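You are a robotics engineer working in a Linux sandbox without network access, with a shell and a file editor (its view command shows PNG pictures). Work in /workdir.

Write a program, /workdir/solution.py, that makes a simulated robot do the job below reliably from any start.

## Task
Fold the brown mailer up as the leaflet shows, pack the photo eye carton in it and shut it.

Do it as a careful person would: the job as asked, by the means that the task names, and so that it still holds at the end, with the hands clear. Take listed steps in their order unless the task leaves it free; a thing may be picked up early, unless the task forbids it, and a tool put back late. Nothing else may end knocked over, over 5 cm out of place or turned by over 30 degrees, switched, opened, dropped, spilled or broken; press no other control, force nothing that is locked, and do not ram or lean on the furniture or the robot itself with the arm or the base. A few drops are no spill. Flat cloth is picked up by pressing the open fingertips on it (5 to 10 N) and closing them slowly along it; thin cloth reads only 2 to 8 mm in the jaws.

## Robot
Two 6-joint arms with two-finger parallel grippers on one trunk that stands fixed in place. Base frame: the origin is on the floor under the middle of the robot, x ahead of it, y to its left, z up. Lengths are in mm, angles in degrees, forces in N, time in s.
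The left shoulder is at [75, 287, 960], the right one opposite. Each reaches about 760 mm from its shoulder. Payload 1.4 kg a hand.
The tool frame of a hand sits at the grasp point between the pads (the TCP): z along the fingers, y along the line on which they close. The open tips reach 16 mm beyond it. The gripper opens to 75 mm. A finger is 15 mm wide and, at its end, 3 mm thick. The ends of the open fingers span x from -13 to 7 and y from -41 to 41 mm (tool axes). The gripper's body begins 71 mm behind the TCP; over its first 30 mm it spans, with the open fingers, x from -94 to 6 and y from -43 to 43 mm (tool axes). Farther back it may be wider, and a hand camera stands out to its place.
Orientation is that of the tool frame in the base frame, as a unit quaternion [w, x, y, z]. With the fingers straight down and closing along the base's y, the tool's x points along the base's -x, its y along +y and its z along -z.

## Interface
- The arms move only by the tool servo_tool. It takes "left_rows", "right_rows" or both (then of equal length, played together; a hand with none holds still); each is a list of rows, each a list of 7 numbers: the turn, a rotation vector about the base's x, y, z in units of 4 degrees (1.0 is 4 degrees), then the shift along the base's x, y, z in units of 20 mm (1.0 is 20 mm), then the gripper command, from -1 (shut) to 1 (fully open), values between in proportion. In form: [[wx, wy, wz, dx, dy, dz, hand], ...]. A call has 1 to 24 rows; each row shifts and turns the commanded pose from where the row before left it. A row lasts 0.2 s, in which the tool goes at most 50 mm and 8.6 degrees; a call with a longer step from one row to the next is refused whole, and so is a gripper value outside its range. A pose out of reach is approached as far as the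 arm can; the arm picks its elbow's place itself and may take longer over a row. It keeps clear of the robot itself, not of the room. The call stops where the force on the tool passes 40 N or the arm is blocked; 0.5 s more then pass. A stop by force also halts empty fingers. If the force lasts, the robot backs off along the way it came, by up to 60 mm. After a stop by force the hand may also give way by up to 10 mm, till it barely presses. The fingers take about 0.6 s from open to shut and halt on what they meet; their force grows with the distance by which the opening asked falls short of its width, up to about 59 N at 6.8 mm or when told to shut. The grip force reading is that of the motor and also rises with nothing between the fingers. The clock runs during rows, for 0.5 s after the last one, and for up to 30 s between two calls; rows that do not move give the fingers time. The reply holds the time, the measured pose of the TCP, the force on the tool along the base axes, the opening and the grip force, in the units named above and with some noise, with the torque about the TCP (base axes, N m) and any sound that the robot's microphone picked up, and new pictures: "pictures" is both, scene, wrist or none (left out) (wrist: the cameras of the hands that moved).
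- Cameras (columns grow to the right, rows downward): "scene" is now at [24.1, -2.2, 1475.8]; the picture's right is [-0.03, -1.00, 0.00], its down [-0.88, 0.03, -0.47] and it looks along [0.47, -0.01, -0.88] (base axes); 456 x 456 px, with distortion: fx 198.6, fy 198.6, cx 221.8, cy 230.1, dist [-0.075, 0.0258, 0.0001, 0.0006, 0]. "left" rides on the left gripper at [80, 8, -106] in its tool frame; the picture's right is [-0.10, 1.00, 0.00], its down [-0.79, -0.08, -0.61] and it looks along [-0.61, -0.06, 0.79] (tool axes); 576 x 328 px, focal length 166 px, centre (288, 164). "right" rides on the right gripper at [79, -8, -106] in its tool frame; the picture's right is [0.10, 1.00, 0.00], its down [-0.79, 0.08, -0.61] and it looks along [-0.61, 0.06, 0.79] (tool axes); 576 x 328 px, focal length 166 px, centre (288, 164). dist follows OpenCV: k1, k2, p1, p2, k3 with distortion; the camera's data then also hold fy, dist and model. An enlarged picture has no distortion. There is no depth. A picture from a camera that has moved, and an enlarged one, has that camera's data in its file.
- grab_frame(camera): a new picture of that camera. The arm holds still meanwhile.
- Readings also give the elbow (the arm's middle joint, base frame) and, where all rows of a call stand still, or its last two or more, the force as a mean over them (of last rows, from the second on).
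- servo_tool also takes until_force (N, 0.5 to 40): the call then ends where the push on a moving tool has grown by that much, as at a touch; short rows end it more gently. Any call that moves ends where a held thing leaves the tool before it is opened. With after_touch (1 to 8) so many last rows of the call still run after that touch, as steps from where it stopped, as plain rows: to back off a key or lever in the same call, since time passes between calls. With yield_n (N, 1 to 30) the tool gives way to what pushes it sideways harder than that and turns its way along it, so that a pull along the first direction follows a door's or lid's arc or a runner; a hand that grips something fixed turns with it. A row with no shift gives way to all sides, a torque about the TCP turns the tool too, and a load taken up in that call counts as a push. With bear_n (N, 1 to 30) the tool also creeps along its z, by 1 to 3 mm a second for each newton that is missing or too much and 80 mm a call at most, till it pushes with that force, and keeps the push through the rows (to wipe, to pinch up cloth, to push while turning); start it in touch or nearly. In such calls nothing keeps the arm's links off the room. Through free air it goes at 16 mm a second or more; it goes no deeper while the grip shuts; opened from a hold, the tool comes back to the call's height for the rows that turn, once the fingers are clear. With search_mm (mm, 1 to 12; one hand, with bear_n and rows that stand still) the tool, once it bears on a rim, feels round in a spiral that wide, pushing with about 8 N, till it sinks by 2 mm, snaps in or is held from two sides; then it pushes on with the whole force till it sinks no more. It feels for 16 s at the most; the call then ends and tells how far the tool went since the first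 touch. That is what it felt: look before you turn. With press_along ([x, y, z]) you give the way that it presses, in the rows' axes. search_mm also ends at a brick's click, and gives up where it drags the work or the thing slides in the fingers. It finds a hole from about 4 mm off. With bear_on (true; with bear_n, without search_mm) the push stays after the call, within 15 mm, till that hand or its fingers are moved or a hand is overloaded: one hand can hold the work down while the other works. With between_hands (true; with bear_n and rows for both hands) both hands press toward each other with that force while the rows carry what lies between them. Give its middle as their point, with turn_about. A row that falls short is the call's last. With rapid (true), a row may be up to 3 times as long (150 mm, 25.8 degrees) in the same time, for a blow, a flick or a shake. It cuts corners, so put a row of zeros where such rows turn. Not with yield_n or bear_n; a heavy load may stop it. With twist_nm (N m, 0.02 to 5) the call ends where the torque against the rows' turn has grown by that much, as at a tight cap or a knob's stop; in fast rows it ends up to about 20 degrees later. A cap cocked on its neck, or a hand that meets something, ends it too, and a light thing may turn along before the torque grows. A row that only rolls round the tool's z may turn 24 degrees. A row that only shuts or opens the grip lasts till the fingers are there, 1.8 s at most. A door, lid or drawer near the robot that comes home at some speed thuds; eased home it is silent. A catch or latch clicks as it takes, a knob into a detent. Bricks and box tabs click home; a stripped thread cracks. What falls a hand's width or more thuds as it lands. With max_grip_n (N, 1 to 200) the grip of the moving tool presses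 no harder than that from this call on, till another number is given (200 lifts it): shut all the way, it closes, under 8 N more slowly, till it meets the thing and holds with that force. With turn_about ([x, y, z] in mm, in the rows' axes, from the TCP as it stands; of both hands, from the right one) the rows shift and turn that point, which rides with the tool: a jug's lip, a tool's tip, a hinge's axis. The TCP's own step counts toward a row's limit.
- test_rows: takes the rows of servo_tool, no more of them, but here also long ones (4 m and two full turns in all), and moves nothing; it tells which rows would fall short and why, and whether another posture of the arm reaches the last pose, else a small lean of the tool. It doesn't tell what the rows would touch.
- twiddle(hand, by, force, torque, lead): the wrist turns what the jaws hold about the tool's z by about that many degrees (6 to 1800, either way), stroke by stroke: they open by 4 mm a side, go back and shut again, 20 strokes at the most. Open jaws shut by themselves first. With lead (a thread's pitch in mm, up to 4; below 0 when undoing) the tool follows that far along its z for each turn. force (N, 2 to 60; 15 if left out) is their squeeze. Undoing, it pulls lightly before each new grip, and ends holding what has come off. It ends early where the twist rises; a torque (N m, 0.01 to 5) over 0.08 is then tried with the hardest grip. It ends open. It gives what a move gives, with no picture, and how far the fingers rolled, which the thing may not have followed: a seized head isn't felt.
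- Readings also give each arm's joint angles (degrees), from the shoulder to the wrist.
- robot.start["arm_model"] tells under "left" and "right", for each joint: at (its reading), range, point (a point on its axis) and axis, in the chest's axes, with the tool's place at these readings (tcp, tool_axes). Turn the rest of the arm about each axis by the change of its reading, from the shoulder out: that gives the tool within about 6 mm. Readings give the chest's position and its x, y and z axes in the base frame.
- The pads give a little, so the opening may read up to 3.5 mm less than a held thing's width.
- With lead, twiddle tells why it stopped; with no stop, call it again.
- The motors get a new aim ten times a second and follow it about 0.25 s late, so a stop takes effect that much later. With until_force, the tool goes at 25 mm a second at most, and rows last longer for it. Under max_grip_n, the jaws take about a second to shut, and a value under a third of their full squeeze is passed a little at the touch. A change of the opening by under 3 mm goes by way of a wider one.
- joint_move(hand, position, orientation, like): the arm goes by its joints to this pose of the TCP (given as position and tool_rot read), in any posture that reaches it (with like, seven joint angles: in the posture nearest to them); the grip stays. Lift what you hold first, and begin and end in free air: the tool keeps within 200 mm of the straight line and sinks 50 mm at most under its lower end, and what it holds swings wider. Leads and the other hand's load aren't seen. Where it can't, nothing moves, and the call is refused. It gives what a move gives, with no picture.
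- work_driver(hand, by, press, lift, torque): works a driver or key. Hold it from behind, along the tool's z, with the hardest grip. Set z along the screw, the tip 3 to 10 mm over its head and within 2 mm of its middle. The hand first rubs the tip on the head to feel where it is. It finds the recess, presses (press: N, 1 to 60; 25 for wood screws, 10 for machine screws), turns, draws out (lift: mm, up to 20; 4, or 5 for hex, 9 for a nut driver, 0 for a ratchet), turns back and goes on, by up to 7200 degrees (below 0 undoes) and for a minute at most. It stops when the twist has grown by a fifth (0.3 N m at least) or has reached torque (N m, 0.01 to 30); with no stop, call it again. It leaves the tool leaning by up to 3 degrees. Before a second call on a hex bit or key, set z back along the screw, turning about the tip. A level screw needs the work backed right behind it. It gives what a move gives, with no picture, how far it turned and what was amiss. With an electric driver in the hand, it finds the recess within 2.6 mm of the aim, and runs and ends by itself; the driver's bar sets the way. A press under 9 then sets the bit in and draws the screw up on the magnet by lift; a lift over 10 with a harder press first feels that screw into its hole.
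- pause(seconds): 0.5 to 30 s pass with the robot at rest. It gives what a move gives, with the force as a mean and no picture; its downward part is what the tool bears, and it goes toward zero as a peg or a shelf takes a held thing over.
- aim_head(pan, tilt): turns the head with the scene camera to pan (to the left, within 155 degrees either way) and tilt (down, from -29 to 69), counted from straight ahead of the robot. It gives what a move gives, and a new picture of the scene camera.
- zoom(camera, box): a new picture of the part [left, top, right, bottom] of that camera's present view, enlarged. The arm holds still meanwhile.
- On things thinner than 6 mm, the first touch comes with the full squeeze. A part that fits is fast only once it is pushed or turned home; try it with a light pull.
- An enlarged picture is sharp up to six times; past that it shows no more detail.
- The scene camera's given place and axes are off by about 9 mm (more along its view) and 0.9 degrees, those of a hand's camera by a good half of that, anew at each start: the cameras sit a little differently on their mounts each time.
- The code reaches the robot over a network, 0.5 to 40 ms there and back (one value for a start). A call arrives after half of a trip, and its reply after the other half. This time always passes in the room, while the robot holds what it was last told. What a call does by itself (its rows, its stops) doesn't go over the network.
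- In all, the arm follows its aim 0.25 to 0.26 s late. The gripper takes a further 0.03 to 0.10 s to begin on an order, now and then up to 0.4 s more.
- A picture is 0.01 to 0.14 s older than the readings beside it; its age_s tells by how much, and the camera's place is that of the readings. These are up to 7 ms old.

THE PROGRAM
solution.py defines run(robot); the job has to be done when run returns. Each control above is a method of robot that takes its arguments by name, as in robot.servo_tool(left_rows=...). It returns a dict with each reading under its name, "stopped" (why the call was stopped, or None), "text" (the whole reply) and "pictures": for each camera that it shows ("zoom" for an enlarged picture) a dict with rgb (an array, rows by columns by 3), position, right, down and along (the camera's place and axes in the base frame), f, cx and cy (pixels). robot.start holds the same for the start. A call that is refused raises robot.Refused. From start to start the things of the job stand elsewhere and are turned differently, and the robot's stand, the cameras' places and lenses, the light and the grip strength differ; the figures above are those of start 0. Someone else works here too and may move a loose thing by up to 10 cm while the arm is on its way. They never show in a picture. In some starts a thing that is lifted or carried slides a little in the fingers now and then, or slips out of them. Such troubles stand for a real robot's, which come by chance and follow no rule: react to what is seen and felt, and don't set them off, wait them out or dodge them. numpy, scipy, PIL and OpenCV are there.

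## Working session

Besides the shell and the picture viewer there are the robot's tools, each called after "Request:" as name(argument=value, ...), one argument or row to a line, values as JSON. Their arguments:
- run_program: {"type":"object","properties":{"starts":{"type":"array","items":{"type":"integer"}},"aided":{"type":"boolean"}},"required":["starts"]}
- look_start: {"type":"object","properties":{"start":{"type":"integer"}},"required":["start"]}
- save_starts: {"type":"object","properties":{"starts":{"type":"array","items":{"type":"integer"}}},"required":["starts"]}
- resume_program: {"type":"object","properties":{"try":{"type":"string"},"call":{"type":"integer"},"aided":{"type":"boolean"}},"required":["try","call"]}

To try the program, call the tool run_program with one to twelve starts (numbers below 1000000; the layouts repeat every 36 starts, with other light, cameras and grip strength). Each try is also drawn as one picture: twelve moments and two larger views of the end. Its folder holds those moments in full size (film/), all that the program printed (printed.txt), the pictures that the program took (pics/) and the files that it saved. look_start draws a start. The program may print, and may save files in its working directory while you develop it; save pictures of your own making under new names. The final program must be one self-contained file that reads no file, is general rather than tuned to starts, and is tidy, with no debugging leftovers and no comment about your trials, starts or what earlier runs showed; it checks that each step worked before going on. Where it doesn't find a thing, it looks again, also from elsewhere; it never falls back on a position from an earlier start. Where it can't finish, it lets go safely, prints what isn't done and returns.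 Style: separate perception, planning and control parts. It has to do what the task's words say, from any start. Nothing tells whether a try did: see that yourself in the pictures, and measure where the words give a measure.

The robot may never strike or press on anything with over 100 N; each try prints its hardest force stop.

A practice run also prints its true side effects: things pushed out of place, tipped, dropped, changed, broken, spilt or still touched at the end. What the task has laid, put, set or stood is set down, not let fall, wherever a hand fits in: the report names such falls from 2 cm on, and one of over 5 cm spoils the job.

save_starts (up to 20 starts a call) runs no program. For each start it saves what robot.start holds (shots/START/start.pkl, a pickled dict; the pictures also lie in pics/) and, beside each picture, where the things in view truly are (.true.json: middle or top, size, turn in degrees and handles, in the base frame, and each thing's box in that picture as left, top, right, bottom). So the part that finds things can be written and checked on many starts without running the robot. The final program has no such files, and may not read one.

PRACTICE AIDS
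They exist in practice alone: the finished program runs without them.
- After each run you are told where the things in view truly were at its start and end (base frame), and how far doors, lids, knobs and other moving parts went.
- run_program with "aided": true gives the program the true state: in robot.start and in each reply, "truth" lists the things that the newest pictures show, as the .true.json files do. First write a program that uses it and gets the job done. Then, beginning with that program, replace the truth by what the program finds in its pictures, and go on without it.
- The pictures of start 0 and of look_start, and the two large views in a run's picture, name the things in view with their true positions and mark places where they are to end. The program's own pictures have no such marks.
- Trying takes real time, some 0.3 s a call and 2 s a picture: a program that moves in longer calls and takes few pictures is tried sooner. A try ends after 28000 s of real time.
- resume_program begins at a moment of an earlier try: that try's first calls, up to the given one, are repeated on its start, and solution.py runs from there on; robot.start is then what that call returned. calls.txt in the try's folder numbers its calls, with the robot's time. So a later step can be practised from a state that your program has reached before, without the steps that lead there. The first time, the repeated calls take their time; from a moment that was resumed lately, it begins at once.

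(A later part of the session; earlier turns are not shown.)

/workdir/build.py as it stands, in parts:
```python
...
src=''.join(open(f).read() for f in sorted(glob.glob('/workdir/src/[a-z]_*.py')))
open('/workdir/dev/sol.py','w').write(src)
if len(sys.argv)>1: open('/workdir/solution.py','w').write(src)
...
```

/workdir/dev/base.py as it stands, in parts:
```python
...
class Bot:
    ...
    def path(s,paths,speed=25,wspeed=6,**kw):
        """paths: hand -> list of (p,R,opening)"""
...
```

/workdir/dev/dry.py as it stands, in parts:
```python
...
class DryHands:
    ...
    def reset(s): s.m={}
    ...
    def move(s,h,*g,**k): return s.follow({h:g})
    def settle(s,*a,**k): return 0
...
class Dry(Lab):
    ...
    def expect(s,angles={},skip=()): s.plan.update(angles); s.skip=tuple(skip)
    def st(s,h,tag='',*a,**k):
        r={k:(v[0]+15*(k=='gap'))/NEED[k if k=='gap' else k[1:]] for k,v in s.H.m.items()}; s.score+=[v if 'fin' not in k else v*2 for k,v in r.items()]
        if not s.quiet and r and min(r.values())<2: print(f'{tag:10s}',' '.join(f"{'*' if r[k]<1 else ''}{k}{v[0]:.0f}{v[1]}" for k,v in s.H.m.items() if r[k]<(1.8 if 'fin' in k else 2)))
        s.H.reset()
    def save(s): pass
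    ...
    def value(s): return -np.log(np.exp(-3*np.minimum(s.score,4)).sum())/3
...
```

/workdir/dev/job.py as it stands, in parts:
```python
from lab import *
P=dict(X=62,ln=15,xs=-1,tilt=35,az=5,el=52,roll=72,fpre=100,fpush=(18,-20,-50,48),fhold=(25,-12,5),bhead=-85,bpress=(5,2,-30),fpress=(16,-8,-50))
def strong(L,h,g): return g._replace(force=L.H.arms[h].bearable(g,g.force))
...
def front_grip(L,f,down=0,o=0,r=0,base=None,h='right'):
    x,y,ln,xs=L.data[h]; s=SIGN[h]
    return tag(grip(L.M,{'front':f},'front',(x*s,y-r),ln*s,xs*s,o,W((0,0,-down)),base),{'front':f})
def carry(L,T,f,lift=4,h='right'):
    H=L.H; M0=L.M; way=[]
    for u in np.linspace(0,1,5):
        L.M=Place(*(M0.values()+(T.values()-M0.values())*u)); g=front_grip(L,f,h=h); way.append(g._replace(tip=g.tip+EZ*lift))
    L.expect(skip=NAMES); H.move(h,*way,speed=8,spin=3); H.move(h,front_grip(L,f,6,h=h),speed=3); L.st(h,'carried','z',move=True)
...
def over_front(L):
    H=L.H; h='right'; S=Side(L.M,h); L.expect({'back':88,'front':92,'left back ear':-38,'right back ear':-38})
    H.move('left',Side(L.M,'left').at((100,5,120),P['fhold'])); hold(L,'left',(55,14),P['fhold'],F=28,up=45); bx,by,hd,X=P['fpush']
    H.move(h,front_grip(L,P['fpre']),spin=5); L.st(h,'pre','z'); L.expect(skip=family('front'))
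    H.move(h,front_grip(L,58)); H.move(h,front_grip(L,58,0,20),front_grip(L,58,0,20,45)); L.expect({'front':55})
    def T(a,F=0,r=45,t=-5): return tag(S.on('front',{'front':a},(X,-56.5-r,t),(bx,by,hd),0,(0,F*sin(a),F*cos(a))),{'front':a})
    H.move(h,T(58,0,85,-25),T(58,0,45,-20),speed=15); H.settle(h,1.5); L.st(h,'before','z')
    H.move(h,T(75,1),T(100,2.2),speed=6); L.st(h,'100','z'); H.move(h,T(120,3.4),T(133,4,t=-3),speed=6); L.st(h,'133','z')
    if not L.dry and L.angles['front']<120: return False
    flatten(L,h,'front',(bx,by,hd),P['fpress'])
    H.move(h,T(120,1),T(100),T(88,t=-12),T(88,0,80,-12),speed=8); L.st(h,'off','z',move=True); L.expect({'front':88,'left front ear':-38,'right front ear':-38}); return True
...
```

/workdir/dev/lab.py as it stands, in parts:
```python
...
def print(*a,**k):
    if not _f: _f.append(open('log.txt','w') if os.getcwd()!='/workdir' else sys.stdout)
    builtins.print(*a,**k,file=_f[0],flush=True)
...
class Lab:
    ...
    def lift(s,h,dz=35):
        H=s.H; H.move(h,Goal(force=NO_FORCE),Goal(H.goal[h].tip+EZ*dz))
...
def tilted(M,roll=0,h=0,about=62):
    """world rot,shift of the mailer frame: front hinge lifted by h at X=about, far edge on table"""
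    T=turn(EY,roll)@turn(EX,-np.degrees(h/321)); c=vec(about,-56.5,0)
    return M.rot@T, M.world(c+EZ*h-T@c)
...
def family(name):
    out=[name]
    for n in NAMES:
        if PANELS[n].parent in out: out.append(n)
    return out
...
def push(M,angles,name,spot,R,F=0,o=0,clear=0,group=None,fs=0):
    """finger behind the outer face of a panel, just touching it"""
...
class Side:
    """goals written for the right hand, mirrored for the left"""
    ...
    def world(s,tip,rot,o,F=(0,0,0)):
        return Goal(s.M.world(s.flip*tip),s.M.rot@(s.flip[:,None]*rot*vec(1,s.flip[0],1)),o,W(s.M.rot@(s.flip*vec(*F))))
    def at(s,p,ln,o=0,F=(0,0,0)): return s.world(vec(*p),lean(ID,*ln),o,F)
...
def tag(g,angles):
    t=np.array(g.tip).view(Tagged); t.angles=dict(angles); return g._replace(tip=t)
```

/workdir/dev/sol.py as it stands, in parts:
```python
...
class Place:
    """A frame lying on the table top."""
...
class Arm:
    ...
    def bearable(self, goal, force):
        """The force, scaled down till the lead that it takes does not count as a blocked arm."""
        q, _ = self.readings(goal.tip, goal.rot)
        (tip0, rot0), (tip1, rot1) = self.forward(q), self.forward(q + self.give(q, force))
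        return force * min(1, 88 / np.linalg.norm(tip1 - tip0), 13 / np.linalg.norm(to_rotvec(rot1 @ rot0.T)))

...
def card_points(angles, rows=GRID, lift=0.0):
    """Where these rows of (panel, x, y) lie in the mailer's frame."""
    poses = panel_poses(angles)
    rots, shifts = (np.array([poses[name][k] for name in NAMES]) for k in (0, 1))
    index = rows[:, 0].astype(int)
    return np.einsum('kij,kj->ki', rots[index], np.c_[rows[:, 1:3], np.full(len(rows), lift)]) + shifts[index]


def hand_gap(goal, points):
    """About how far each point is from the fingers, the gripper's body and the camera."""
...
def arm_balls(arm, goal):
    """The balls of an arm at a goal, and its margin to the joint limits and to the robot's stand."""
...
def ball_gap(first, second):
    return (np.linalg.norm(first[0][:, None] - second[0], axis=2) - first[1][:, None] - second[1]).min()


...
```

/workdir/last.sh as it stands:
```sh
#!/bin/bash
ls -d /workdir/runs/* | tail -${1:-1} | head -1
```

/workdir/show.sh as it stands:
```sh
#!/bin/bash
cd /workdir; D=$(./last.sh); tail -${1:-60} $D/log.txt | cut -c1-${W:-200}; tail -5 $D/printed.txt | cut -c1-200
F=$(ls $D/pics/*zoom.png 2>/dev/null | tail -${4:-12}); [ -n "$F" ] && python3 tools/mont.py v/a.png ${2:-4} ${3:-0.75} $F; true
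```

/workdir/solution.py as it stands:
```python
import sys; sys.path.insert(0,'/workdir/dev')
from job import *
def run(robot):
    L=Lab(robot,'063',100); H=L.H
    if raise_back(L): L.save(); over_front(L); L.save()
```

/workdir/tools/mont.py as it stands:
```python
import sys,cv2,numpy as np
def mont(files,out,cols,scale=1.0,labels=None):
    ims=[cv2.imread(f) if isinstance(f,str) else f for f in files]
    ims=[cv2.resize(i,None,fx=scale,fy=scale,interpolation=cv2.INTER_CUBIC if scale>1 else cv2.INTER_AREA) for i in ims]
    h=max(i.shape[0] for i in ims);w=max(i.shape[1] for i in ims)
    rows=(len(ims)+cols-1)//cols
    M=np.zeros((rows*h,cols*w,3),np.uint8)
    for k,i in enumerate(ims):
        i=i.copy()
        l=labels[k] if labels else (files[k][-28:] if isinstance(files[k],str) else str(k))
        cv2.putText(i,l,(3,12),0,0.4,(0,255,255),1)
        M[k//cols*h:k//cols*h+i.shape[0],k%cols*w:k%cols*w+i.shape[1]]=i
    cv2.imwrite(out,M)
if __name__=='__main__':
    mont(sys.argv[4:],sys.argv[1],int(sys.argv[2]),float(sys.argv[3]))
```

```bash
cd /workdir; sed -n '48,71p' dev/dry.py | cut -c1-250; cat > /tmp/t2.py <<'E'
import sys; sys.path.insert(0,'/workdir/dev')
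from dry import *
from job import *
L=Dry(362,35,-53,153); S=Side(L.M,'right'); SL=Side(L.M,'left')
Q=L.M.world(card_points({'back':86},GRID[np.isin(GRID[:,0],[NAMES.index(k) for k in family('back')])]))
for X in (48,62):
 for by in (-5,-12,-20):
  o=''
  for bx,hd in ((16,-50),(16,-25),(16,0),(16,30),(24,-25),(24,0),(24,30),(24,60)):
    g=S.at((X,-15,17),(bx,by,hd),0,(0,6,-32)); a=L.H.arms['right']; b=arm_balls(a,g)
    cg=min(hand_gap(g,Q).min(),(np.linalg.norm(b[0][:,None]-Q,axis=2)-b[1][:,None])[3:].min())
    o+=f' | {bx},{hd}: F{-a.bearable(g,g.force)[2]:.0f} c{cg:.0f} g{ball_gap(b,arm_balls(L.H.arms["left"],SL.at((55,14,2),(25,-8,5)))):.0f}'
  print(X,by,o)
E
python3 /tmp/t2.py
```

```text
class Dry(Lab):
    dry=True
    def __init__(s,x,y,yaw,d=153,angles={},full=True,quiet=False,step=30):
        s.M=Place(x,y,yaw); s.full=full; s.quiet=quiet; s.H=DryHands(s,d,step); s.plan=dict(angles); s.angles=s.plan; s.skip=(); s.score=[]; s.data={}; s._c=None
    def cloud(s):
        key=(tuple(s.plan.items()),s.skip,tuple(s.M.values()))
        if s._c is None or s._c[0]!=key:
            rows=GRID[~np.isin(GRID[:,0],[NAMES.index(k) for k in s.skip])]; s._c=key,s.M.world(card_points(s.plan,rows)),rows[:,0].astype(int)
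        return s._c[1:]
    def expect(s,angles={},skip=()): s.plan.update(angles); s.skip=tuple(skip)
    def st(s,h,tag='',*a,**k):
        r={k:(v[0]+15*(k=='gap'))/NEED[k if k=='gap' else k[1:]] for k,v in s.H.m.items()}; s.score+=[v if 'fin' not in k else v*2 for k,v in r.items()]
        if not s.quiet and r and min(r.values())<2: print(f'{tag:10s}',' '.join(f"{'*' if r[k]<1 else ''}{k}{v[0]:.0f}{v[1]}" for k,v in s.H.m.items() if r[k]<(1.8 if 'fin' in k else 2)))
        s.H.reset()
    def save(s): pass
    def chk(s): return ''
    def value(s): return -np.log(np.exp(-3*np.minimum(s.score,4)).sum())/3
def tune(f,x0,sd,n=150,seed=0):
    """f(x) -> value; simple hill climb"""
    rng=np.random.default_rng(seed); x=vec(*x0); sd=vec(*sd); v=f(x)
    for k in range(n):
        y=x+sd*rng.normal(size=len(x))*(rng.random(len(x))<.6)*(1-.8*k/n); w=f(y)
        if w>v: v,x=w,y
    return v,x
48 -5  | 16,-50: F32 c-25 g-24 | 16,-25: F32 c-23 g-20 | 16,0: F32 c-7 g-25 | 16,30: F28 c14 g-27 | 24,-25: F32 c-17 g-7 | 24,0: F32 c-6 g-10 | 24,30: F28 c15 g-11 | 24,60: F22 c-5 g12
48 -12  | 16,-50: F32 c-11 g-19 | 16,-25: F30 c1 g-26 | 16,0: F27 c17 g-17 | 16,30: F21 c34 g-26 | 24,-25: F30 c2 g-11 | 24,0: F26 c16 g-5 | 24,30: F21 c34 g-11 | 24,60: F17 c4 g15
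48 -20  | 16,-50: F26 c10 g-11 | 16,-25: F23 c23 g-29 | 16,0: F19 c44 g-19 | 16,30: F16 c42 g-20 | 24,-25: F22 c22 g-13 | 24,0: F19 c42 g-5 | 24,30: F15 c42 g-9 | 24,60: F14 c16 g18
62 -5  | 16,-50: F32 c-17 g-10 | 16,-25: F32 c-21 g-10 | 16,0: F32 c-6 g-13 | 16,30: F29 c14 g-15 | 24,-25: F32 c-4 g5 | 24,0: F32 c2 g2 | 24,30: F28 c20 g1 | 24,60: F23 c6 g24
62 -12  | 16,-50: F32 c-6 g-7 | 16,-25: F31 c2 g-15 | 16,0: F27 c17 g-7 | 16,30: F22 c34 g-14 | 24,-25: F30 c10 g1 | 24,0: F27 c21 g7 | 24,30: F21 c33 g1 | 24,60: F18 c11 g28
62 -20  | 16,-50: F27 c9 g-1 | 16,-25: F23 c23 g-17 | 16,0: F19 c44 g-8 | 16,30: F16 c40 g-11 | 24,-25: F23 c24 g-1 | 24,0: F19 c45 g7 | 24,30: F16 c39 g2 | 24,60: F14 c18 g31
```

```bash
cd /workdir; sed -i 's/fpush=(18,-20,-50,48)/fpush=(20,-20,-40,58)/; s/fpress=(16,-8,-50)/fpress=(22,-10,-25)/; s/fhold=(25,-12,5)/fhold=(22,-6,0)/' dev/job.py; sed -i "s/H.move('left',Side(L.M,'left').at((100,5,120),P\['fhold'\])); hold(L,'left',(55,14),P\['fhold'\],F=28,up=45)/H.move('left',Side(L.M,'left').at((90,14,100),P['fhold'])); hold(L,'left',(55,16),P['fhold'],F=28,up=25)/" dev/job.py
```

```text
(no output)
```

Request:
resume_program(
  try="runs/063_start14",
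  call=100,
  aided=true,
)

```text
start 14: the program ran to its end; ended at 223 s after 57 calls; force stops 0; side effects: mailer is still touched; picture: runs/071_start14/film.png
truly, at the start (base frame, mm): brown mailer middle [382.0, 86.0, 731.0], turned -81.0 degrees; photo eye carton middle [549.0, -175.0, 743.0], turned 117.0 degrees; brown mailer inside top [386.0, 86.0, 733.0], turned -81.0 degrees; brown mailer left front ear middle [283.0, 185.0, 731.0], turned to -0.0 degrees (shut 90.0, open 0.0); brown mailer front wall middle [301.0, 72.0, 731.0], turned to 0.0 degrees (shut 90.0, open 0.0); brown mailer left outer wall middle [363.0, 204.0, 731.0], turned to -0.0 degrees (shut 90.0, open 0.0); brown mailer left wall top middle [358.0, 233.0, 731.0], turned to 0.0 degrees (shut 90.0, open 0.0); brown mailer left inner wall middle [353.0, 262.0, 731.0], turned to 0.0 degrees (shut 90.0, open 0.0); brown mailer left back ear middle [444.0, 212.0, 731.0], turned to 0.0 degrees (shut 90.0, open 0.0); brown mailer back wall middle [465.0, 99.0, 731.0], turned to -0.0 degrees (shut 90.0, open 0.0); brown mailer right front ear middle [321.0, -41.0, 731.0], turned to -0.0 degrees (shut 90.0, open 0.0); brown mailer right outer wall middle [402.0, -33.0, 731.0], turned to -0.0 degrees (shut 90.0, open 0.0); brown mailer left lid wing middle [529.0, 212.0, 731.0], turned to 0.0 degrees (shut 90.0, open 0.0); brown mailer right wall top middle [407.0, -62.0, 731.0], turned to 0.0 degrees (shut 90.0, open 0.0); brown mailer right back ear middle [482.0, -14.0, 731.0], turned to 0.0 degrees (shut 90.0, open 0.0); brown mailer lid middle [545.0, 112.0, 731.0], turned to -0.0 degrees (shut 90.0, open 0.0)
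truly, at the end (base frame, mm): brown mailer middle [376.0, 38.0, 731.0], turned -48.0 degrees; photo eye carton middle [549.0, -175.0, 743.0], turned 117.0 degrees; brown mailer inside top [379.0, 41.0, 733.0], turned -48.0 degrees; brown mailer left outer wall middle [297.0, 128.0, 732.0], turned to 0.0 degrees (shut 90.0, open 0.0); brown mailer left back ear middle [348.0, 166.0, 756.0], turned to -12.3 degrees (shut 90.0, open 0.0); brown mailer back wall middle [420.0, 77.0, 758.0], turned to 85.2 degrees (shut 90.0, open 0.0); brown mailer right front ear middle [403.0, -91.0, 756.0], turned to -14.8 degrees (shut 90.0, open 0.0); brown mailer left wall top middle [277.0, 150.0, 732.0], turned to 0.2 degrees (shut 90.0, open 0.0); brown mailer front wall middle [332.0, -1.0, 758.0], turned to 82.9 degrees (shut 90.0, open 0.0); brown mailer left front ear middle [252.0, 80.0, 756.0], turned to -14.8 degrees (shut 90.0, open 0.0); brown mailer left lid wing middle [358.0, 157.0, 840.0], turned to 0.3 degrees (shut 90.0, open 0.0); brown mailer left inner wall middle [257.0, 172.0, 732.0], turned to -0.0 degrees (shut 90.0, open 0.0); brown mailer lid middle [425.0, 81.0, 839.0], turned to 0.8 degrees (shut 90.0, open 0.0); brown mailer right outer wall middle [456.0, -52.0, 732.0], turned to 0.5 degrees (shut 90.0, open 0.0); brown mailer right wall top middle [476.0, -74.0, 732.0], turned to 0.2 degrees (shut 90.0, open 0.0); brown mailer right lid wing middle [492.0, 5.0, 840.0], turned to 1.3 degrees (shut 90.0, open 0.0)
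truly, parts that move: brown mailer left front ear turns from 90 (shut) to 0 (open) degrees: -0 at the start, -28.2 to 0.1 on the way, -14.8 at the end; brown mailer front wall turns from 90 (shut) to 0 (open) degrees: 0 at the start, 0 to 147.6 on the way, 82.9 at the end; brown mailer left outer wall turns from 90 (shut) to 0 (open) degrees: -0 at the start, -0 to 0.7 on the way, 0 at the end; brown mailer left wall top turns from 90 (shut) to 0 (open) degrees: 0 at the start, 0 to 0.2 on the way, 0.2 at the end; brown mailer left inner wall turns from 90 (shut) to 0 (open) degrees: 0 at the start, 0 to 0 on the way, -0 at the end; brown mailer left back ear turns from 90 (shut) to 0 (open) degrees: 0 at the start, -25 to 0.3 on the way, -12.3 at the end; brown mailer back wall turns from 90 (shut) to 0 (open) degrees: -0 at the start, -0 to 148.5 on the way, 85.2 at the end; brown mailer right front ear turns from 90 (shut) to 0 (open) degrees: -0 at the start, -28.2 to -0 on the way, -14.8 at the end
```

```bash
cd /workdir; rm -f v/a.png; W=170 ./show.sh 24 6 0.45 12
```

```text
#107 95 l [-68.   61.   51.9] e [ 0.   4.6 -1.7] 1d o0 gap150 F [-4.  1.  4.] B=82 F=88 | dM [-0.7 -3.6] 2.1 t0
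#109 134 l [-66.2  20.3  40.3] e [ 1.8 -6.7  1.8] 2d o0 gap151 F [4. 3. 2.] B=132 F=52 | dM [-0.7 -3.6] 1.9 t0
r 49 a 133
#112 8N l [-69.4  23.3  32.6] e [-1.5  2.4 -2.6] 1d o0 gap155 F [2. 4. 7.] B=136 F=47 | dM [-1.1 -2.5] 1.9 t0
#113 away r [177.3 -73.3  70.4] e [4.5 1.7 0.6] 1d o30 gap224 F [-4. -2.  2.] 
#115 turned l [-69.3  17.7  28.3] e [-1.3 -0.7 -4.1] 0d o0 gap182 F [-4.  2. 13.] B=143 LB=-13 F=47 | dM [-1.1 -2.4] 1.9 t0
#117 pressed -32 l [-74.3  12.3  18.4] e [-6.3  1.9  0.2] 1d o0 gap180 F [ 1.  7. 30.] B=148 LB=-25 F=47 | dM [-1.1 -2.4] 1.9 t0
#119 eased l [-73.2  24.8  24.4] e [-5.2  4.8 -9.9] 3d o0 gap224 F [1. 0. 5.] B=143 LB=-22 F=47 | dM [-1.3 -2.7] 1.8 t0
#123 again r [ 63.4 -78.8  23.1] e [ 0.6 -1.5 -1.5] 1d o3 gap155 F [-2.  5.  0.] B=142 LB=-18 F=48 | dM [-0.8 -6.4] 1.7 t0
#125 back l [-71.   81.7  55.4] e [-3.   2.4 -2.3] 1d o0 gap152 F [0. 0. 2.] B=85 LB=-12 RB=-12 F=90 | dM [2.7 1.6] 1.7 t0
#127 off l [-151.5    3.4  126.3] e [ 1.6 -2.6  1.3] 2d o0 gap128 F [-0.  0. -3.] B=85 LB=-12 RB=-12 F=90 | dM [0. 0.] 0.0 t0
== saved 127
#133 hold l [-59.5  13.2   2.5] e [-4.5 -2.8  0.5] 1d o0 gap13 F [ 0.  0. 17.] 
#135 pre r [ 61.3 -51.9  29.9] e [-1.5 -0.8 -2.1] 1d o3 gap-3 F [-3. -6.  2.] B=85 LB=-12 RB=-12 F=99 | dM [-0.1  0. ] -0.2 t0
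#143 before r [ 57.5 -97.   28.5] e [-0.5  0.3 -0.6] 0d o0 gap34 F [-1.  3. -3.] B=85 LB=-12 RB=-12 F=54 | dM [-0.1  0. ] -0.2 t0
#145 100 r [ 57.7 -60.4  42.9] e [-0.3 -6.8 -3.8] 1d o0 gap18 F [-0. -8.  2.] B=85 LB=-12 RB=-12 F=93 | dM [0.  0.2] -0.2 t0
#147 133 r [ 58.6 -35.   32.9] e [ 0.6 -7.  -3.5] 1d o0 gap3 F [-1. -8.  4.] B=85 LB=-12 RB=-12 F=129 | dM [-0.1  0.3] -0.0 t0
r 38 a 124
#149 8N r [ 59.  -37.8  27.5] e [ 0.4 -5.  -3.8] 1d o0 gap0 F [ 0. -0.  4.] B=85 LB=-12 RB=-12 F=131 | dM [-0.1  0.3] -0.0 t0
#151 turned r [ 59.6 -37.1  19.5] e [  1.1 -10.2  -6. ] 2d o0 gap-5 F [-0. -8. 13.] B=85 LF=-11 RF=-11 LB=-12 RB=-12 F=140 | dM [-0.1  0.3] -0.0 t0
#153 pressed -32 r [ 59.5 -37.1  10.9] e [  0.9 -16.4  -3.6] 3d o0 gap-10 F [-0. -8. 32.] B=85 LF=-28 RF=-28 LB=-12 RB=-12 F=148 | dM [-0.1  0.3] -0.0 t0
#155 eased r [ 59.6 -38.9  18.1] e [  1.  -10.7  -8.9] 2d o0 gap-6 F [1. 3. 4.] B=85 LF=-19 RF=-19 LB=-12 RB=-12 F=141 | dM [-0.1  0.3] -0.0 t0
#157 off r [ 58.7 -72.9  80.2] e [ 0.6 -1.3 -0.9] 1d o0 gap17 F [ 1.  1. -2.] B=85 LF=-15 RF=-15 LB=-12 RB=-12 F=83 | dM [0. 0.] 0.0 t0
== saved 157
```

```bash
cd /workdir
cat runs/059_start14/solution.py | cut -c1-300; cut -c1-190 runs/059_start14/log.txt | tail -12; ls runs/058_start14/ runs/060_start14 | head -30; sed -n '/^def tilted/,/^def fr2/p;/^def pinch/,/^def _chk/p;/^def lean/,/^def ear_at/p;/^def grip/,/^class Side/p' dev/lab.py; grep -n EARWAY dev/lab.py | head -2
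```

```text
import sys; sys.path.insert(0,'/workdir/dev')
from lab import *
def run(robot):
    L=Lab(robot,'058',182); H=L.H; G=L.G; h='left'; spot=[62.1,-82.2]
    L.st(h,'start','z',move=True)
    def S(X1,z,op,F=(0,0,0),Y=-5): return Goal(L.M.world((X1-op/2,Y,z)),lean(L.M,0,-10,270),op,L.M.rot@vec(*F))
    H.move(h,S(-64,72,0,(3,0,-2)),S(-60,66,38,(2,0,-3)),S(-54,60,44,(0,0,-3)),speed=6); L.st(h,'flat '+L.chk(),'z')
    H.move(h,S(-57,46,40,(0,0,-3)),S(-62,36,34,(0,0,-3)),speed=5); L.st(h,'45 '+L.chk(),'z'); L.save()
    H.move(h,S(-68,29,28,(0,0,-2)),S(-75,24,20,(0,0,-2)),speed=4); L.st(h,'70 '+L.chk(),'z'); print(H.reply['left_grasp_force']); L.save()
    H.move(h,S(-89.5,22,0),Goal(),Goal(),Goal()); L.st(h,'shut '+L.chk(),'z'); print(H.reply['left_grasp_force']); L.st('right'); L.save()
    H.move(h,S(-69.5,22,40),S(-69.5,100,40),G((-200,0,130))); L.st(h,'away '+L.chk(),'z')
#183 start l [-80.3 -14.5  71. ] e [-17.9  -3.4  -0.5] 4d o0 gap23 F [-7. -0.  4.] Lo=91 Lt=34 Li=11 B=70 Lw=41 LF=98 LB=95 F=90 | dM [0. 0.] 0.0 t0
#185 flat l:lim55,st68 r:lim21,st103 l [-80.8 -11.4  60.5] e [-4.8 -6.4  0.5] 2d o44 gap31 F [-2. -1.  5.] Lo=91 Lt=55 Li=32 B=70 Lw=41 LF=101 LB=102 F=90 | dM [ 0.4 -0.2] -0.0 t0
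#187 45 l:lim56,st66 r:lim21,st103 l [-78.   -9.8  41.7] e [ 1.  -4.8  5.7] 2d o34 gap39 F [ 0. -1. 11.] Lo=90 Lt=32 Li=90 B=69 Lw=39 LF=91 LB=94 F=90 | dM [ 0.4 -0.2] -0.0 t0
== saved 187
#189 70 l:lim54,st64 r:lim21,st103 l [-81.3  -9.5  40.9] e [ 3.7 -4.5 16.9] 2d o26 gap43 F [-0.  0. 20.] Lo=90 Lt=21 Li=108 B=70 Lw=37 LF=90 LB=91 F=90 | dM [ 0.4 -0.2] -0.0 t0
43.8
== saved 189
#191 shut l:lim54,st64 r:lim21,st103 l [-81.5 -10.3  41.6] e [ 8.  -5.3 19.6] 2d o26 gap43 F [-2. -0. 16.] Lo=90 Lt=18 Li=113 B=70 Lw=36 LF=90 LB=89 F=90 | dM [ 0.4 -0.2] -0.0 t0
49.5
#191  r [ 61.6 -56.1  27.9] e [1.1 1.9 0.7] 1d o2 gap43 F [1. 1. 9.] 
== saved 191
#193 away l:lim44,st38 r:lim21,st103 l [-199.3   -0.4  129. ] e [ 0.7 -0.4 -1. ] 1d o40 gap146 F [3. 2. 2.] Lo=51 Lt=28 Li=60 B=70 Lw=31 LF=89 LB=87 F=90 | dM [ 0.2 -0.1] 0.1 t0
runs/058_start14/:
calls.txt
film
film.png
kin.txt
log.txt
pics
printed.txt
solution.py
state178.pkl
state182.pkl
state188.pkl
state192.pkl

runs/060_start14:
calls.txt
film
film.png
kin.txt
log.txt
pics
printed.txt
solution.py
state175.pkl
state182.pkl
state186.pkl
def pinch(fr,name,spot,lean,xs,o=0,F=None):
    """tip at spot; back = outward turned by lean toward 'along' (=outward x EZ); tool x = xs*along"""
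    rot,sh=fr; out=vec(*PANELS[name].outward,0); al=np.cross(EZ,out)
    back=out*cos(lean)+al*sin(lean)
    return Goal(sh+rot@vec(*spot,0),rot@axes(-back,al*xs),o,F)
def _chk(s,tag=''):
def tilted(M,roll=0,h=0,about=62):
    """world rot,shift of the mailer frame: front hinge lifted by h at X=about, far edge on table"""
    T=turn(EY,roll)@turn(EX,-np.degrees(h/321)); c=vec(about,-56.5,0)
    return M.rot@T, M.world(c+EZ*h-T@c)
def fr2(base,angles,name):
def lean(M,bx,by,head):
    """tool whose back leans by bx, by degrees toward +X, +Y; tool x heads to angle head in the mailer frame"""
    b=unit(vec(np.tan(np.radians(bx)),np.tan(np.radians(by)),1))
    return M.rot@from_rotvec(unit(np.cross(EZ,b))*np.degrees(np.arccos(b[2])))@axes(-EZ,vec(cos(head),sin(head),0))
EARWAY=[(44,-14),(40,12),(22,32),(-5,38),(-28,26),(-38,9)]
def ear_at(M,side,wall,a,u,v,R,r=20):
def grip(M,angles,name,spot,ang,xs,o=0,F=NO_FORCE,base=None):
    """back vector lies in the panel, turned by ang from its outward direction toward +z x outward"""
    return pinch(frame(M,angles,name) if base is None else fr2(base,angles,name),name,spot,ang,xs,o,F)
class Side:
219:EARWAY=[(44,-14),(40,12),(22,32),(-5,38),(-28,26),(-38,9)]
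```

```bash
cd /workdir; cat runs/058_start14/solution.py | cut -c1-300; cut -c1-190 runs/058_start14/log.txt | tail -12; sed -n '/^PANELS/,/^NAMES/p' src/b_card.py | cut -c1-200 | head -50; python3 tools/mont.py v/a.png 4 0.7 $(ls runs/058_start14/pics/*zoom.png | tail -8) $(ls runs/059_start14/pics/*zoom.png | tail -5 | head -4)
```

```text
import sys; sys.path.insert(0,'/workdir/dev')
from lab import *
def run(robot):
    L=Lab(robot,'057',167); H=L.H; G=L.G; h='left'; ear='left back ear'; spot=[62.1,-82.2]
    L.st(h,'start','z',move=True)
    K=lambda a,o,u=40,r=23,tl=-44: grip(L.M,{'back':a,ear:89},ear,(-90-u,56.5+r),tl,1,o)
    H.move(h,K(53,40,75,65),K(53,40),speed=12); H.move(h,K(53,0),Goal(),Goal(),K(70,0),K(85,0),K(76,0),K(74,40),K(74,40,75,70),speed=8); L.st(h,'wall '+L.chk(),'z')
    o1=(-48,18,285)
    def S(X,z,o,Y=8,op=0,F=(0,0,0)): return Goal(L.M.world((X,Y,z)),lean(L.M,*o),op,L.M.rot@vec(*F))
    H.move(h,S(-200,110,(-25,10,280)),S(-235,50,o1),S(-228,14,o1),speed=25); H.settle(h,2)
    def P(roll,hh,down=0): return pinch(fr2(tilted(L.M,roll,hh),{'front':90},'front'),'front',spot,15,-1,0,vec(0,0,-down))
    H.move('right',P(0,0),P(5,10),speed=8); L.st('right','lifted '+L.chk(),'z'); print(seen(L,['left inner wall']))
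    H.move(h,S(-186,14,o1),S(-186,32,o1),speed=10); H.move('right',P(0,0),P(0,0,8),speed=8); L.st(h,'under '+L.chk(),'z'); L.save()
    def arc(a,rad=94,t=-5): return (-93-rad*cos(a)+t*sin(a),1.5+rad*sin(a)+t*cos(a))
    H.move(h,S(*arc(35),o1),S(*arc(55),(-45,15,285)),S(*arc(75),(-35,10,280)),S(*arc(90),(-22,0,275),0),speed=10); L.st(h,'up '+L.chk(),'z')
    def arc2(a,rad=36,t=-5): return (-93+rad*sin(a)+t*cos(a),54.5+rad*cos(a)-t*sin(a))
    H.move(h,S(*arc2(25),(-15,-5,272),-5),S(*arc2(50),(-8,-10,270),-8),S(*arc2(70),(0,-10,270),-10),speed=8); L.st(h,'70 '+L.chk(),'z'); L.st('right'); L.save()
    o2=(0,-10,270); X,z=arc2(70)
    H.move(h,S(X-35,z,o2,-10,70),S(-90,58,o2,-10,70),speed=6); L.st(h,'flat '+L.chk(),'z')
    H.move(h,S(-90,38,o2,-10,70),speed=6); L.st(h,'38 '+L.chk(),'z')
    H.move(h,S(-90,18,o2,-10,66),speed=6); L.st(h,'18 '+L.chk(),'z'); L.save()
    H.move(h,S(-90,18,o2,-10,35),Goal()); L.st(h,'35 '+L.chk(),'z')
    H.move(h,S(-90,18,o2,-10,0),Goal(),Goal(),Goal()); L.st(h,'shut '+L.chk(),'z'); L.st('right'); L.save()
#180 up l:lim45,st67 r:lim21,st103 l [-96.2  -4.6  95.2] e [ 1.8 -4.6 -0.3] 1d o0 gap88 F [-1.  0. -2.] Lo=84 Lt=6 Li=6 Ro=2 B=70 Lw=41 LF=89 LB=88 F=90 | dM [1.4 1.6] 0.0 t1
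#182 70 l:lim51,st71 r:lim21,st103 l [-78.8 -13.4  71. ] e [-17.9  -3.4  -0.5] 4d o0 gap23 F [-7. -1.  4.] Lo=91 Lt=34 Li=11 B=70 Lw=41 LF=98 LB=95 F=90 | dM [1.5 1.3] 0.2 t0
#182  r [ 63.3 -54.8  28.1] e [1.2 1.7 0.9] 1d o2 gap23 F [-0.  1.  8.] 
== saved 182
#184 flat l:lim55,st58 r:lim21,st103 l [-96.3 -14.3  60.6] e [-6.3 -4.3  2.6] 2d o70 gap43 F [-5. -1.  6.] Lo=91 Lt=55 Li=33 B=70 Lw=41 LF=97 LB=101 F=90 | dM [1.8 1.1] 0.1 t0
#186 38 l:lim53,st58 r:lim21,st103 l [-89.9 -11.7  43.1] e [ 0.1 -1.7  5.1] 1d o70 gap47 F [-0. -1.  6.] Lo=91 Lt=36 Li=82 B=69 Lw=41 LF=98 LB=95 F=90 | dM [1.8 1.1] 0.1 t0
#188 18 l:lim52,st58 r:lim21,st103 l [-92.7 -12.5  15.2] e [-2.7 -2.5 -2.8] 1d o66 gap49 F [0. 1. 2.] Lo=53 Lt=29 Li=47 B=69 Lw=41 LF=89 LB=88 F=90 | dM [1.7 1.2] 0.2 t0
== saved 188
#190 35 l:lim52,st58 r:lim21,st103 l [-98.  -12.5  15.2] e [-8.  -2.5 -2.8] 2d o34 gap48 F [-0.  1.  1.] Lo=66 Lt=24 Li=44 B=69 Lw=41 LF=89 LB=88 F=90 | dM [1.6 1. ] 0.4 t0
#192 shut l:lim52,st58 r:lim21,st103 l [-99.7 -12.1  15.1] e [-9.7 -2.1 -2.9] 2d o34 gap49 F [-1. -0.  1.] Lo=66 Lt=24 Li=45 B=69 Lw=41 LF=89 LB=88 F=90 | dM [1.6 1. ] 0.4 t0
#192  r [ 63.5 -54.8  28.1] e [1.4 1.7 0.9] 1d o2 gap49 F [1. 1. 8.] 
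== saved 192
PANELS = cut_pattern()
NAMES = list(PANELS)
```

View /workdir/v/a.png

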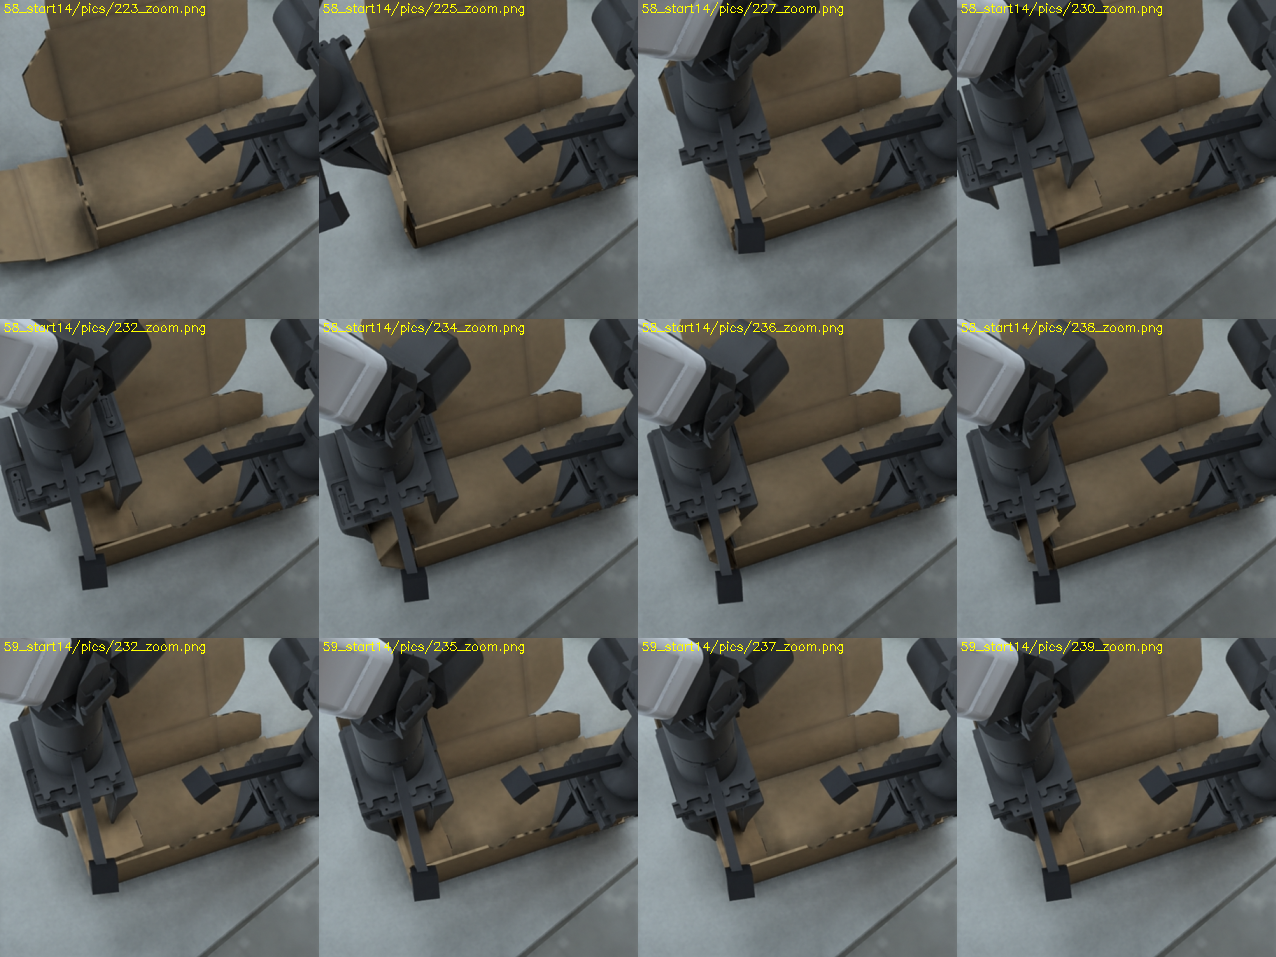

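```bash
cd /workdir; cat >> dev/job.py <<'E'
OTHER={'left':'right','right':'left'}
P.update(eback=(42,0,-80),efront=(40,0,-5),eboth=(38,0,0),sunder=(46,18,-105))
def take_front(L,h,f=86,x=62,ln=15,xs=-1):
    H=L.H; L.data[h]=(x,-82,ln,xs); L.expect(skip=('front',))
    H.move(h,front_grip(L,f,0,40,60,h=h),front_grip(L,f,0,40,40,h=h),speed=20); H.settle(h,2); H.move(h,front_grip(L,f,0,40,h=h),speed=10)
    H.move(h,front_grip(L,f,h=h)); H.move(h,front_grip(L,90,6,h=h)); L.st(h,'took','z',move=True); L.expect({'front':90})
def ears(L,h,z=28):
    H=L.H; S=Side(L.M,h); be,fe=f'{h} back ear',f'{h} front ear'
    def E(t,a,ln,r=42,off=9): return tag(S.at((90+r*cos(a)+off*sin(a),t*(56.5-r*sin(a)+off*cos(a)),z),ln),{be if t>0 else fe:max(a,-12)})
    ln=P['eback']; g=E(1,-28,ln,44)
    H.move(h,S.at((165,85,90),ln),g,speed=25); H.settle(h,2.5); L.st(h,'behind ear')
    H.move(h,E(1,0,ln,44),E(1,30,ln),E(1,60,ln,40),E(1,85,ln,38),speed=8); L.st(h,'back ear','z'); L.expect({be:40})
    ln=P['efront']
    H.move(h,S.at((160,10,z+10),P['eback']),S.at((168,-80,z+10),ln),E(-1,-28,ln,44,6),speed=20); L.st(h,'before ear','z')
    H.move(h,E(-1,0,ln,44,6),E(-1,30,ln,off=7),E(-1,60,ln,40),E(-1,85,ln,38,11),speed=8); L.st(h,'front ear','z'); L.expect({fe:40})
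    B=lambda X,o,a=None: S.at((X,0,z),P['eboth'],o) if a is None else tag(S.at((X,0,z),P['eboth'],o),{be:a,fe:a})
    H.move(h,B(155,0),B(155,75),speed=20); H.settle(h,2); L.st(h,'between','z')
    H.move(h,B(125,75,50),B(103,62,88),speed=7); L.st(h,'ears 90','z')
    H.move(h,B(85,68,130),B(66,75,158),speed=7); L.st(h,'ears in','z')
    H.move(h,B(100,66,92),B(135,66,80),speed=10); L.st(h,'ears rest','z'); L.expect({be:85,fe:85})
def side(L,h):
    H=L.H; S=Side(L.M,h); o1=P['sunder']; k=OTHER[h]; s=SIGN[k]; O,T,I=(f'{h} {n}' for n in ('outer wall','wall top','inner wall'))
    def K(roll,hh,down=0): return front_grip(L,90,down,base=tilted(L.M,roll*s,hh,62*s),h=k)
    H.move(h,S.at((190,5,60),(35,10,-50)),S.at((232,8,40),o1),S.at((228,8,14),o1),speed=25); H.settle(h,2); L.st(h,'beside')
    H.move(k,K(0,0),K(5,10),speed=8); L.st(k,'lifted','z'); L.expect(skip=(O,T,I))
    H.move(h,S.at((186,8,14),o1),S.at((186,8,32),o1),speed=10); H.move(k,K(0,0),K(0,0,8),speed=8); L.st(h,'under','z'); L.expect()
    if not L.dry and L.angles[O]<8: return False
    def A(a,ln,Y=8,rad=94,t=-5): return tag(S.at((93+rad*cos(a)-t*sin(a),Y,1.5+rad*sin(a)+t*cos(a)),ln),{O:a})
    H.move(h,A(35,o1),A(55,(43,15,-105)),A(75,(35,10,-100)),A(90,(22,0,-95),0),speed=10); L.st(h,'up','z')
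    def B(a,ln,rad=36,t=-5): return tag(S.at((93-rad*sin(a)-t*cos(a),-4,54.5+rad*cos(a)-t*sin(a)),ln),{O:90,T:a*.7,I:a*.3})
    H.move(h,B(25,(15,-5,-92)),B(50,(8,-10,-90)),B(70,(0,-10,-90)),speed=8); L.st(h,'70','z'); L.save(); L.expect({O:90},skip=(T,I))
    def C(X,z,o,F=(0,0,0)): return S.at((X+o/2,-4,z),(0,-10,-90),o,F)
    H.move(h,C(60,66,38,(-2,0,-3)),C(54,60,44,(0,0,-3)),speed=6); L.st(h,'flat','z')
    H.move(h,C(57,46,40,(0,0,-3)),C(62,36,34,(0,0,-3)),speed=5); L.st(h,'45','z'); L.save()
    H.move(h,C(68,29,28,(0,0,-2)),C(75,24,20,(0,0,-2)),speed=4); L.st(h,'70','z')
    H.move(h,C(89.5,22,0)); L.st(h,'shut','z'); print([l for l in H.reply['text'].split('\n') if 'sound' in l or 'click' in l]) if not L.dry else 0
    H.move(h,C(72,22,35),C(72,90,35)); L.st(h,'away','z',move=True); L.expect({O:90,T:90,I:90}); return True
E
cat > /tmp/t.py <<'E'
import sys; sys.path.insert(0,'/workdir/dev')
from dry import *
from job import *
def f(pose,quiet=True,d=153):
  L=Dry(*pose,d,{'back':86,'front':90},quiet=quiet,step=25); L.data['right']=(62,-82,15,-1); L.H.move('right',front_grip(L,90)); L.H.move('left',Side(L.M,'left').at((150,5,125),(20,0,-70))); L.H.reset(); ears(L,'left'); side(L,'left'); return L.value()
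for p in ((376,38,-48),(370,10,-60),(360,20,-70)): print(p,f(p,False))
E
time python3 /tmp/t.py | cut -c1-170
```

```text
behind ear llim23j3 *lst18
back ear   llim16j3 lst21 *lcard-3Lw
before ear *llim2j3 *lst-70 lcard9Lw
front ear  *llim9j3 *lst-34
between    *llim9j3 *lst6
ears 90    llim12j3 *lst16
ears in    lfin4Lw
ears rest  llim13j3 *lst19
beside     *llim12j3 *lst-39 *llow6Traceback (most recent call last):
  File "/tmp/t.py", line 6, in <module>
    for p in ((376,38,-48),(370,10,-60),(360,20,-70)): print(p,f(p,False))
                                                               ~^^^^^^^^^
  File "/tmp/t.py", line 5, in f
    L=Dry(*pose,d,{'back':86,'front':90},quiet=quiet,step=25); L.data['right']=(62,-82,15,-1); L.H.move('right',front_grip(L,90)); L.H.move('left',Side(L.M,'left').at((150,5,125),(20,0,-70))); L.H.reset(); ears(L,'left'); side(L,'left'); return L.value()
                                                                                                                                                                                                                              ~~~~^^^^^^^^^^
  File "/workdir/dev/job.py", line 110, in side
    H.move(h,S.at((186,8,14),o1),S.at((186,8,32),o1),speed=10); H.move(k,K(0,0),K(0,0,8),speed=8); L.st(h,'under','z'); L.expect()
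    ~~~~~~^^^^^^^^^^^^^^^^^^^^^^^^^^^^^^^^^^^^^^^^^^^^^^^^^^^^
  File "/workdir/dev/dry.py", line 42, in move
    def move(s,h,*g,**k): return s.follow({h:g})
                                 ~~~~~~~~^^^^^^^
  File "/workdir/dev/dry.py", line 36, in follow
    P,names=s.L.cloud(); fg,dd=gaps(g,P); fg[np.linalg.norm(P-g.tip,axis=1)<14+g.opening/2]=99
            ~~~~~~~~~^^
  File "/workdir/dev/dry.py", line 55, in cloud
    rows=GRID[~np.isin(GRID[:,0],[NAMES.index(k) for k in s.skip])]; s._c=key,s.M.world(card_points(s.plan,rows)),rows[:,0].astype(int)
                                  ~~~~~~~~~~~^^^
ValueError: 'left outer wall' is not in list

real	0m2.033s
user	0m1.110s
sys	0m0.165s
```

```bash
cd /workdir; python3 -c "
import sys; sys.path.insert(0,'dev')
from job import *
print(NAMES); print(PANELS['left wing'].outline if 'left wing' in PANELS else [ (k,p.outline) for k,p in PANELS.items() if 'left' in k and ('wing' in k or 'inner' in k or 'back ear' in k)]); print(PANELS['flap'].outline); print(PANELS['left inner'].outline,PANELS['left back ear'].outline)" | cut -c1-700; sed -i "s/for n in ('outer wall','wall top','inner wall')/for n in ('outer','top','inner')/" dev/job.py; sed -i 's/for p in ((376,38,-48),(370,10,-60),(360,20,-70))/for p in ((390,0,-70),(390,10,-85))/' /tmp/t.py; python3 /tmp/t.py | cut -c1-170
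```

```text
['floor', 'front', 'back', 'lid', 'flap', 'left front ear', 'left back ear', 'left wing', 'left outer', 'left top', 'left inner', 'right front ear', 'right back ear', 'right wing', 'right outer', 'right top', 'right inner']
[(-82.4, 211.8), (-125.8, 196.3), (-125.8, 158), (-119, 144.5), (-112, 133.5), (-104, 124), (-96, 117.3), (-89, 113.3), (-82.4, 112.3)]
[(77.2, 218.7), (77.2, 243), (74.5, 254), (66.5, 262.2), (56, 265), (-56, 265), (-66.5, 262.2), (-74.5, 254), (-77.2, 243), (-77.2, 218.7)]
[(-153, 53.4), (-204, 50.6), (-204, 39.5), (-206.7, 38), (-206.7, 21), (-204, 19.5), (-204, -19.5), (-206.7, -21), (-206.7, -38), (-204, -39.5), (-204, -50.6), (-153, -53.4)] [(-90, 107.3), (-117, 105.3), (-142.3, 91.3), (-142.3, 63.5), (-138.3, 59.5), (-90, 59.5)]
back ear   *lcard-3Lw
before ear llim13j3 lst30 lcard9Lw
front ear  llim21j3
ears 90    
ears in    lfin4Lw
ears rest  
beside     *lleaf18 *llow6
under      lleaf30 *llow6
up         lcard13flap lfin4Li
70         *lcard-9flap lfin5flap
flat       *lcard-5flap lfin5flap
45         *lcard-6Lw lfin4Lw
70         *lcard-10flap lfin3lid
shut       *lcard-13flap *lfin3lid
away       *lcard-13flap lfin3lid
(390, 0, -70) -1.931798272352031
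behind ear lleaf47
back ear   *lcard-3Lw
before ear lcard9Lw
ears 90    
ears in    lfin4Lw
ears rest  
beside     *lleaf-46 *llow6
lifted     *rlim4j6
under      *lleaf-32 *llow6 *rlim4j6
up         *lleaf13 lcard13flap lfin4Li
70         *lcard-9flap lfin5flap
flat       *lcard-5flap lfin5flap
45         *lcard-8flap lfin4Lw
70         *lcard-17flap lfin3lid
shut       *lcard-16flap *lfin3lid
away       *lcard-16flap lfin3lid
(390, 10, -85) -2.528526574572818
```

```bash
cd /workdir; sed -i "s/sunder=(46,18,-105)/sunder=(45,10,-98)/; s/B(50,(8,-10,-90)),B(70,(0,-10,-90))/B(50,(8,-14,-90)),B(70,(0,-17,-90))/; s/S.at((X+o\/2,-4,z),(0,-10,-90),o,F)/S.at((X+o\/2,-6,z),(0,-17,-90),o,F)/; s/def ears(L,h,z=28)/def ears(L,h,z=25)/; s/A(55,(43,15,-105)),A(75,(35,10,-100)),A(90,(22,0,-95),0)/A(55,(43,8,-98)),A(75,(35,2,-96)),A(90,(22,-5,-95),0)/; s/B(25,(15,-5,-92))/B(25,(15,-10,-92))/" dev/job.py
cat > solution.py <<'E'
import sys; sys.path.insert(0,'/workdir/dev')
from job import *
def run(robot):
    L=Lab(robot,'071',157); H=L.H
    L.lift('left',80); H.move('left',Side(L.M,'left').at((165,40,110),(30,5,-50)),speed=25)
    take_front(L,'right'); carry(L,Place(385,0,-68),90); L.save(); ears(L,'left'); L.save(); side(L,'left'); L.save()
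E
```

```text
(no output)
```

Request:
resume_program(
  try="runs/071_start14",
  call=157,
  aided=true,
)

```text
start 14: the program ran to its end; ended at 278 s after 42 calls; force stops 0; side effects: mailer front is still touched; mailer right front ear is still touched; picture: runs/072_start14/film.png
truly, at the start (base frame, mm): brown mailer middle [382.0, 86.0, 731.0], turned -81.0 degrees; photo eye carton middle [549.0, -175.0, 743.0], turned 117.0 degrees; brown mailer inside top [386.0, 86.0, 733.0], turned -81.0 degrees; brown mailer left front ear middle [283.0, 185.0, 731.0], turned to -0.0 degrees (shut 90.0, open 0.0); brown mailer front wall middle [301.0, 72.0, 731.0], turned to 0.0 degrees (shut 90.0, open 0.0); brown mailer left outer wall middle [363.0, 204.0, 731.0], turned to -0.0 degrees (shut 90.0, open 0.0); brown mailer left wall top middle [358.0, 233.0, 731.0], turned to 0.0 degrees (shut 90.0, open 0.0); brown mailer left inner wall middle [353.0, 262.0, 731.0], turned to 0.0 degrees (shut 90.0, open 0.0); brown mailer left back ear middle [444.0, 212.0, 731.0], turned to 0.0 degrees (shut 90.0, open 0.0); brown mailer back wall middle [465.0, 99.0, 731.0], turned to -0.0 degrees (shut 90.0, open 0.0); brown mailer right front ear middle [321.0, -41.0, 731.0], turned to -0.0 degrees (shut 90.0, open 0.0); brown mailer right outer wall middle [402.0, -33.0, 731.0], turned to -0.0 degrees (shut 90.0, open 0.0); brown mailer left lid wing middle [529.0, 212.0, 731.0], turned to 0.0 degrees (shut 90.0, open 0.0); brown mailer right wall top middle [407.0, -62.0, 731.0], turned to 0.0 degrees (shut 90.0, open 0.0); brown mailer right back ear middle [482.0, -14.0, 731.0], turned to 0.0 degrees (shut 90.0, open 0.0); brown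 mailer lid middle [545.0, 112.0, 731.0], turned to -0.0 degrees (shut 90.0, open 0.0)
truly, at the end (base frame, mm): brown mailer middle [379.0, -4.0, 731.0], turned -66.0 degrees; photo eye carton middle [557.0, -197.0, 743.0], turned 135.0 degrees; brown mailer inside top [382.0, -2.0, 733.0], turned -66.0 degrees; brown mailer right front ear middle [372.0, -132.0, 757.0], turned to -2.8 degrees (shut 90.0, open 0.0); brown mailer left inner wall middle [307.0, 161.0, 732.0], turned to 0.6 degrees (shut 90.0, open 0.0); brown mailer front wall middle [327.0, -26.0, 758.0], turned to 89.9 degrees (shut 90.0, open 0.0); brown mailer left wall top middle [318.0, 134.0, 732.0], turned to 0.6 degrees (shut 90.0, open 0.0); brown mailer right outer wall middle [427.0, -113.0, 732.0], turned to 1.0 degrees (shut 90.0, open 0.0); brown mailer left outer wall middle [330.0, 106.0, 732.0], turned to 0.0 degrees (shut 90.0, open 0.0); brown mailer right wall top middle [439.0, -141.0, 733.0], turned to 0.7 degrees (shut 90.0, open 0.0); brown mailer left back ear middle [396.0, 129.0, 753.0], turned to -9.0 degrees (shut 90.0, open 0.0); brown mailer left front ear middle [275.0, 75.0, 757.0], turned to -15.0 degrees (shut 90.0, open 0.0); brown mailer right inner wall middle [451.0, -168.0, 733.0], turned to 0.0 degrees (shut 90.0, open 0.0); brown mailer right back ear middle [488.0, -80.0, 753.0], turned to -8.4 degrees (shut 90.0, open 0.0); brown mailer back wall middle [440.0, 23.0, 756.0], turned to 67.9 degrees (shut 90.0, open 0.0); brown mailer left lid wing middle [427.0, 128.0, 833.0], turned to 0.3 degrees (shut 90.0, open 0.0)
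truly, parts that move: brown mailer left front ear turns from 90 (shut) to 0 (open) degrees: -0 at the start, -28.2 to 0.1 on the way, -15 at the end; brown mailer front wall turns from 90 (shut) to 0 (open) degrees: 0 at the start, 0 to 147.6 on the way, 89.9 at the end; brown mailer left outer wall turns from 90 (shut) to 0 (open) degrees: -0 at the start, -0 to 6.5 on the way, 0 at the end; brown mailer left wall top turns from 90 (shut) to 0 (open) degrees: 0 at the start, 0 to 3.2 on the way, 0.6 at the end; brown mailer left inner wall turns from 90 (shut) to 0 (open) degrees: 0 at the start, 0 to 2.7 on the way, 0.6 at the end; brown mailer left back ear turns from 90 (shut) to 0 (open) degrees: 0 at the start, -25 to 0.3 on the way, -9 at the end; brown mailer back wall turns from 90 (shut) to 0 (open) degrees: -0 at the start, -0 to 148.5 on the way, 67.9 at the end; brown mailer right front ear turns from 90 (shut) to 0 (open) degrees: -0 at the start, -28.2 to -0 on the way, -2.8 at the end
```

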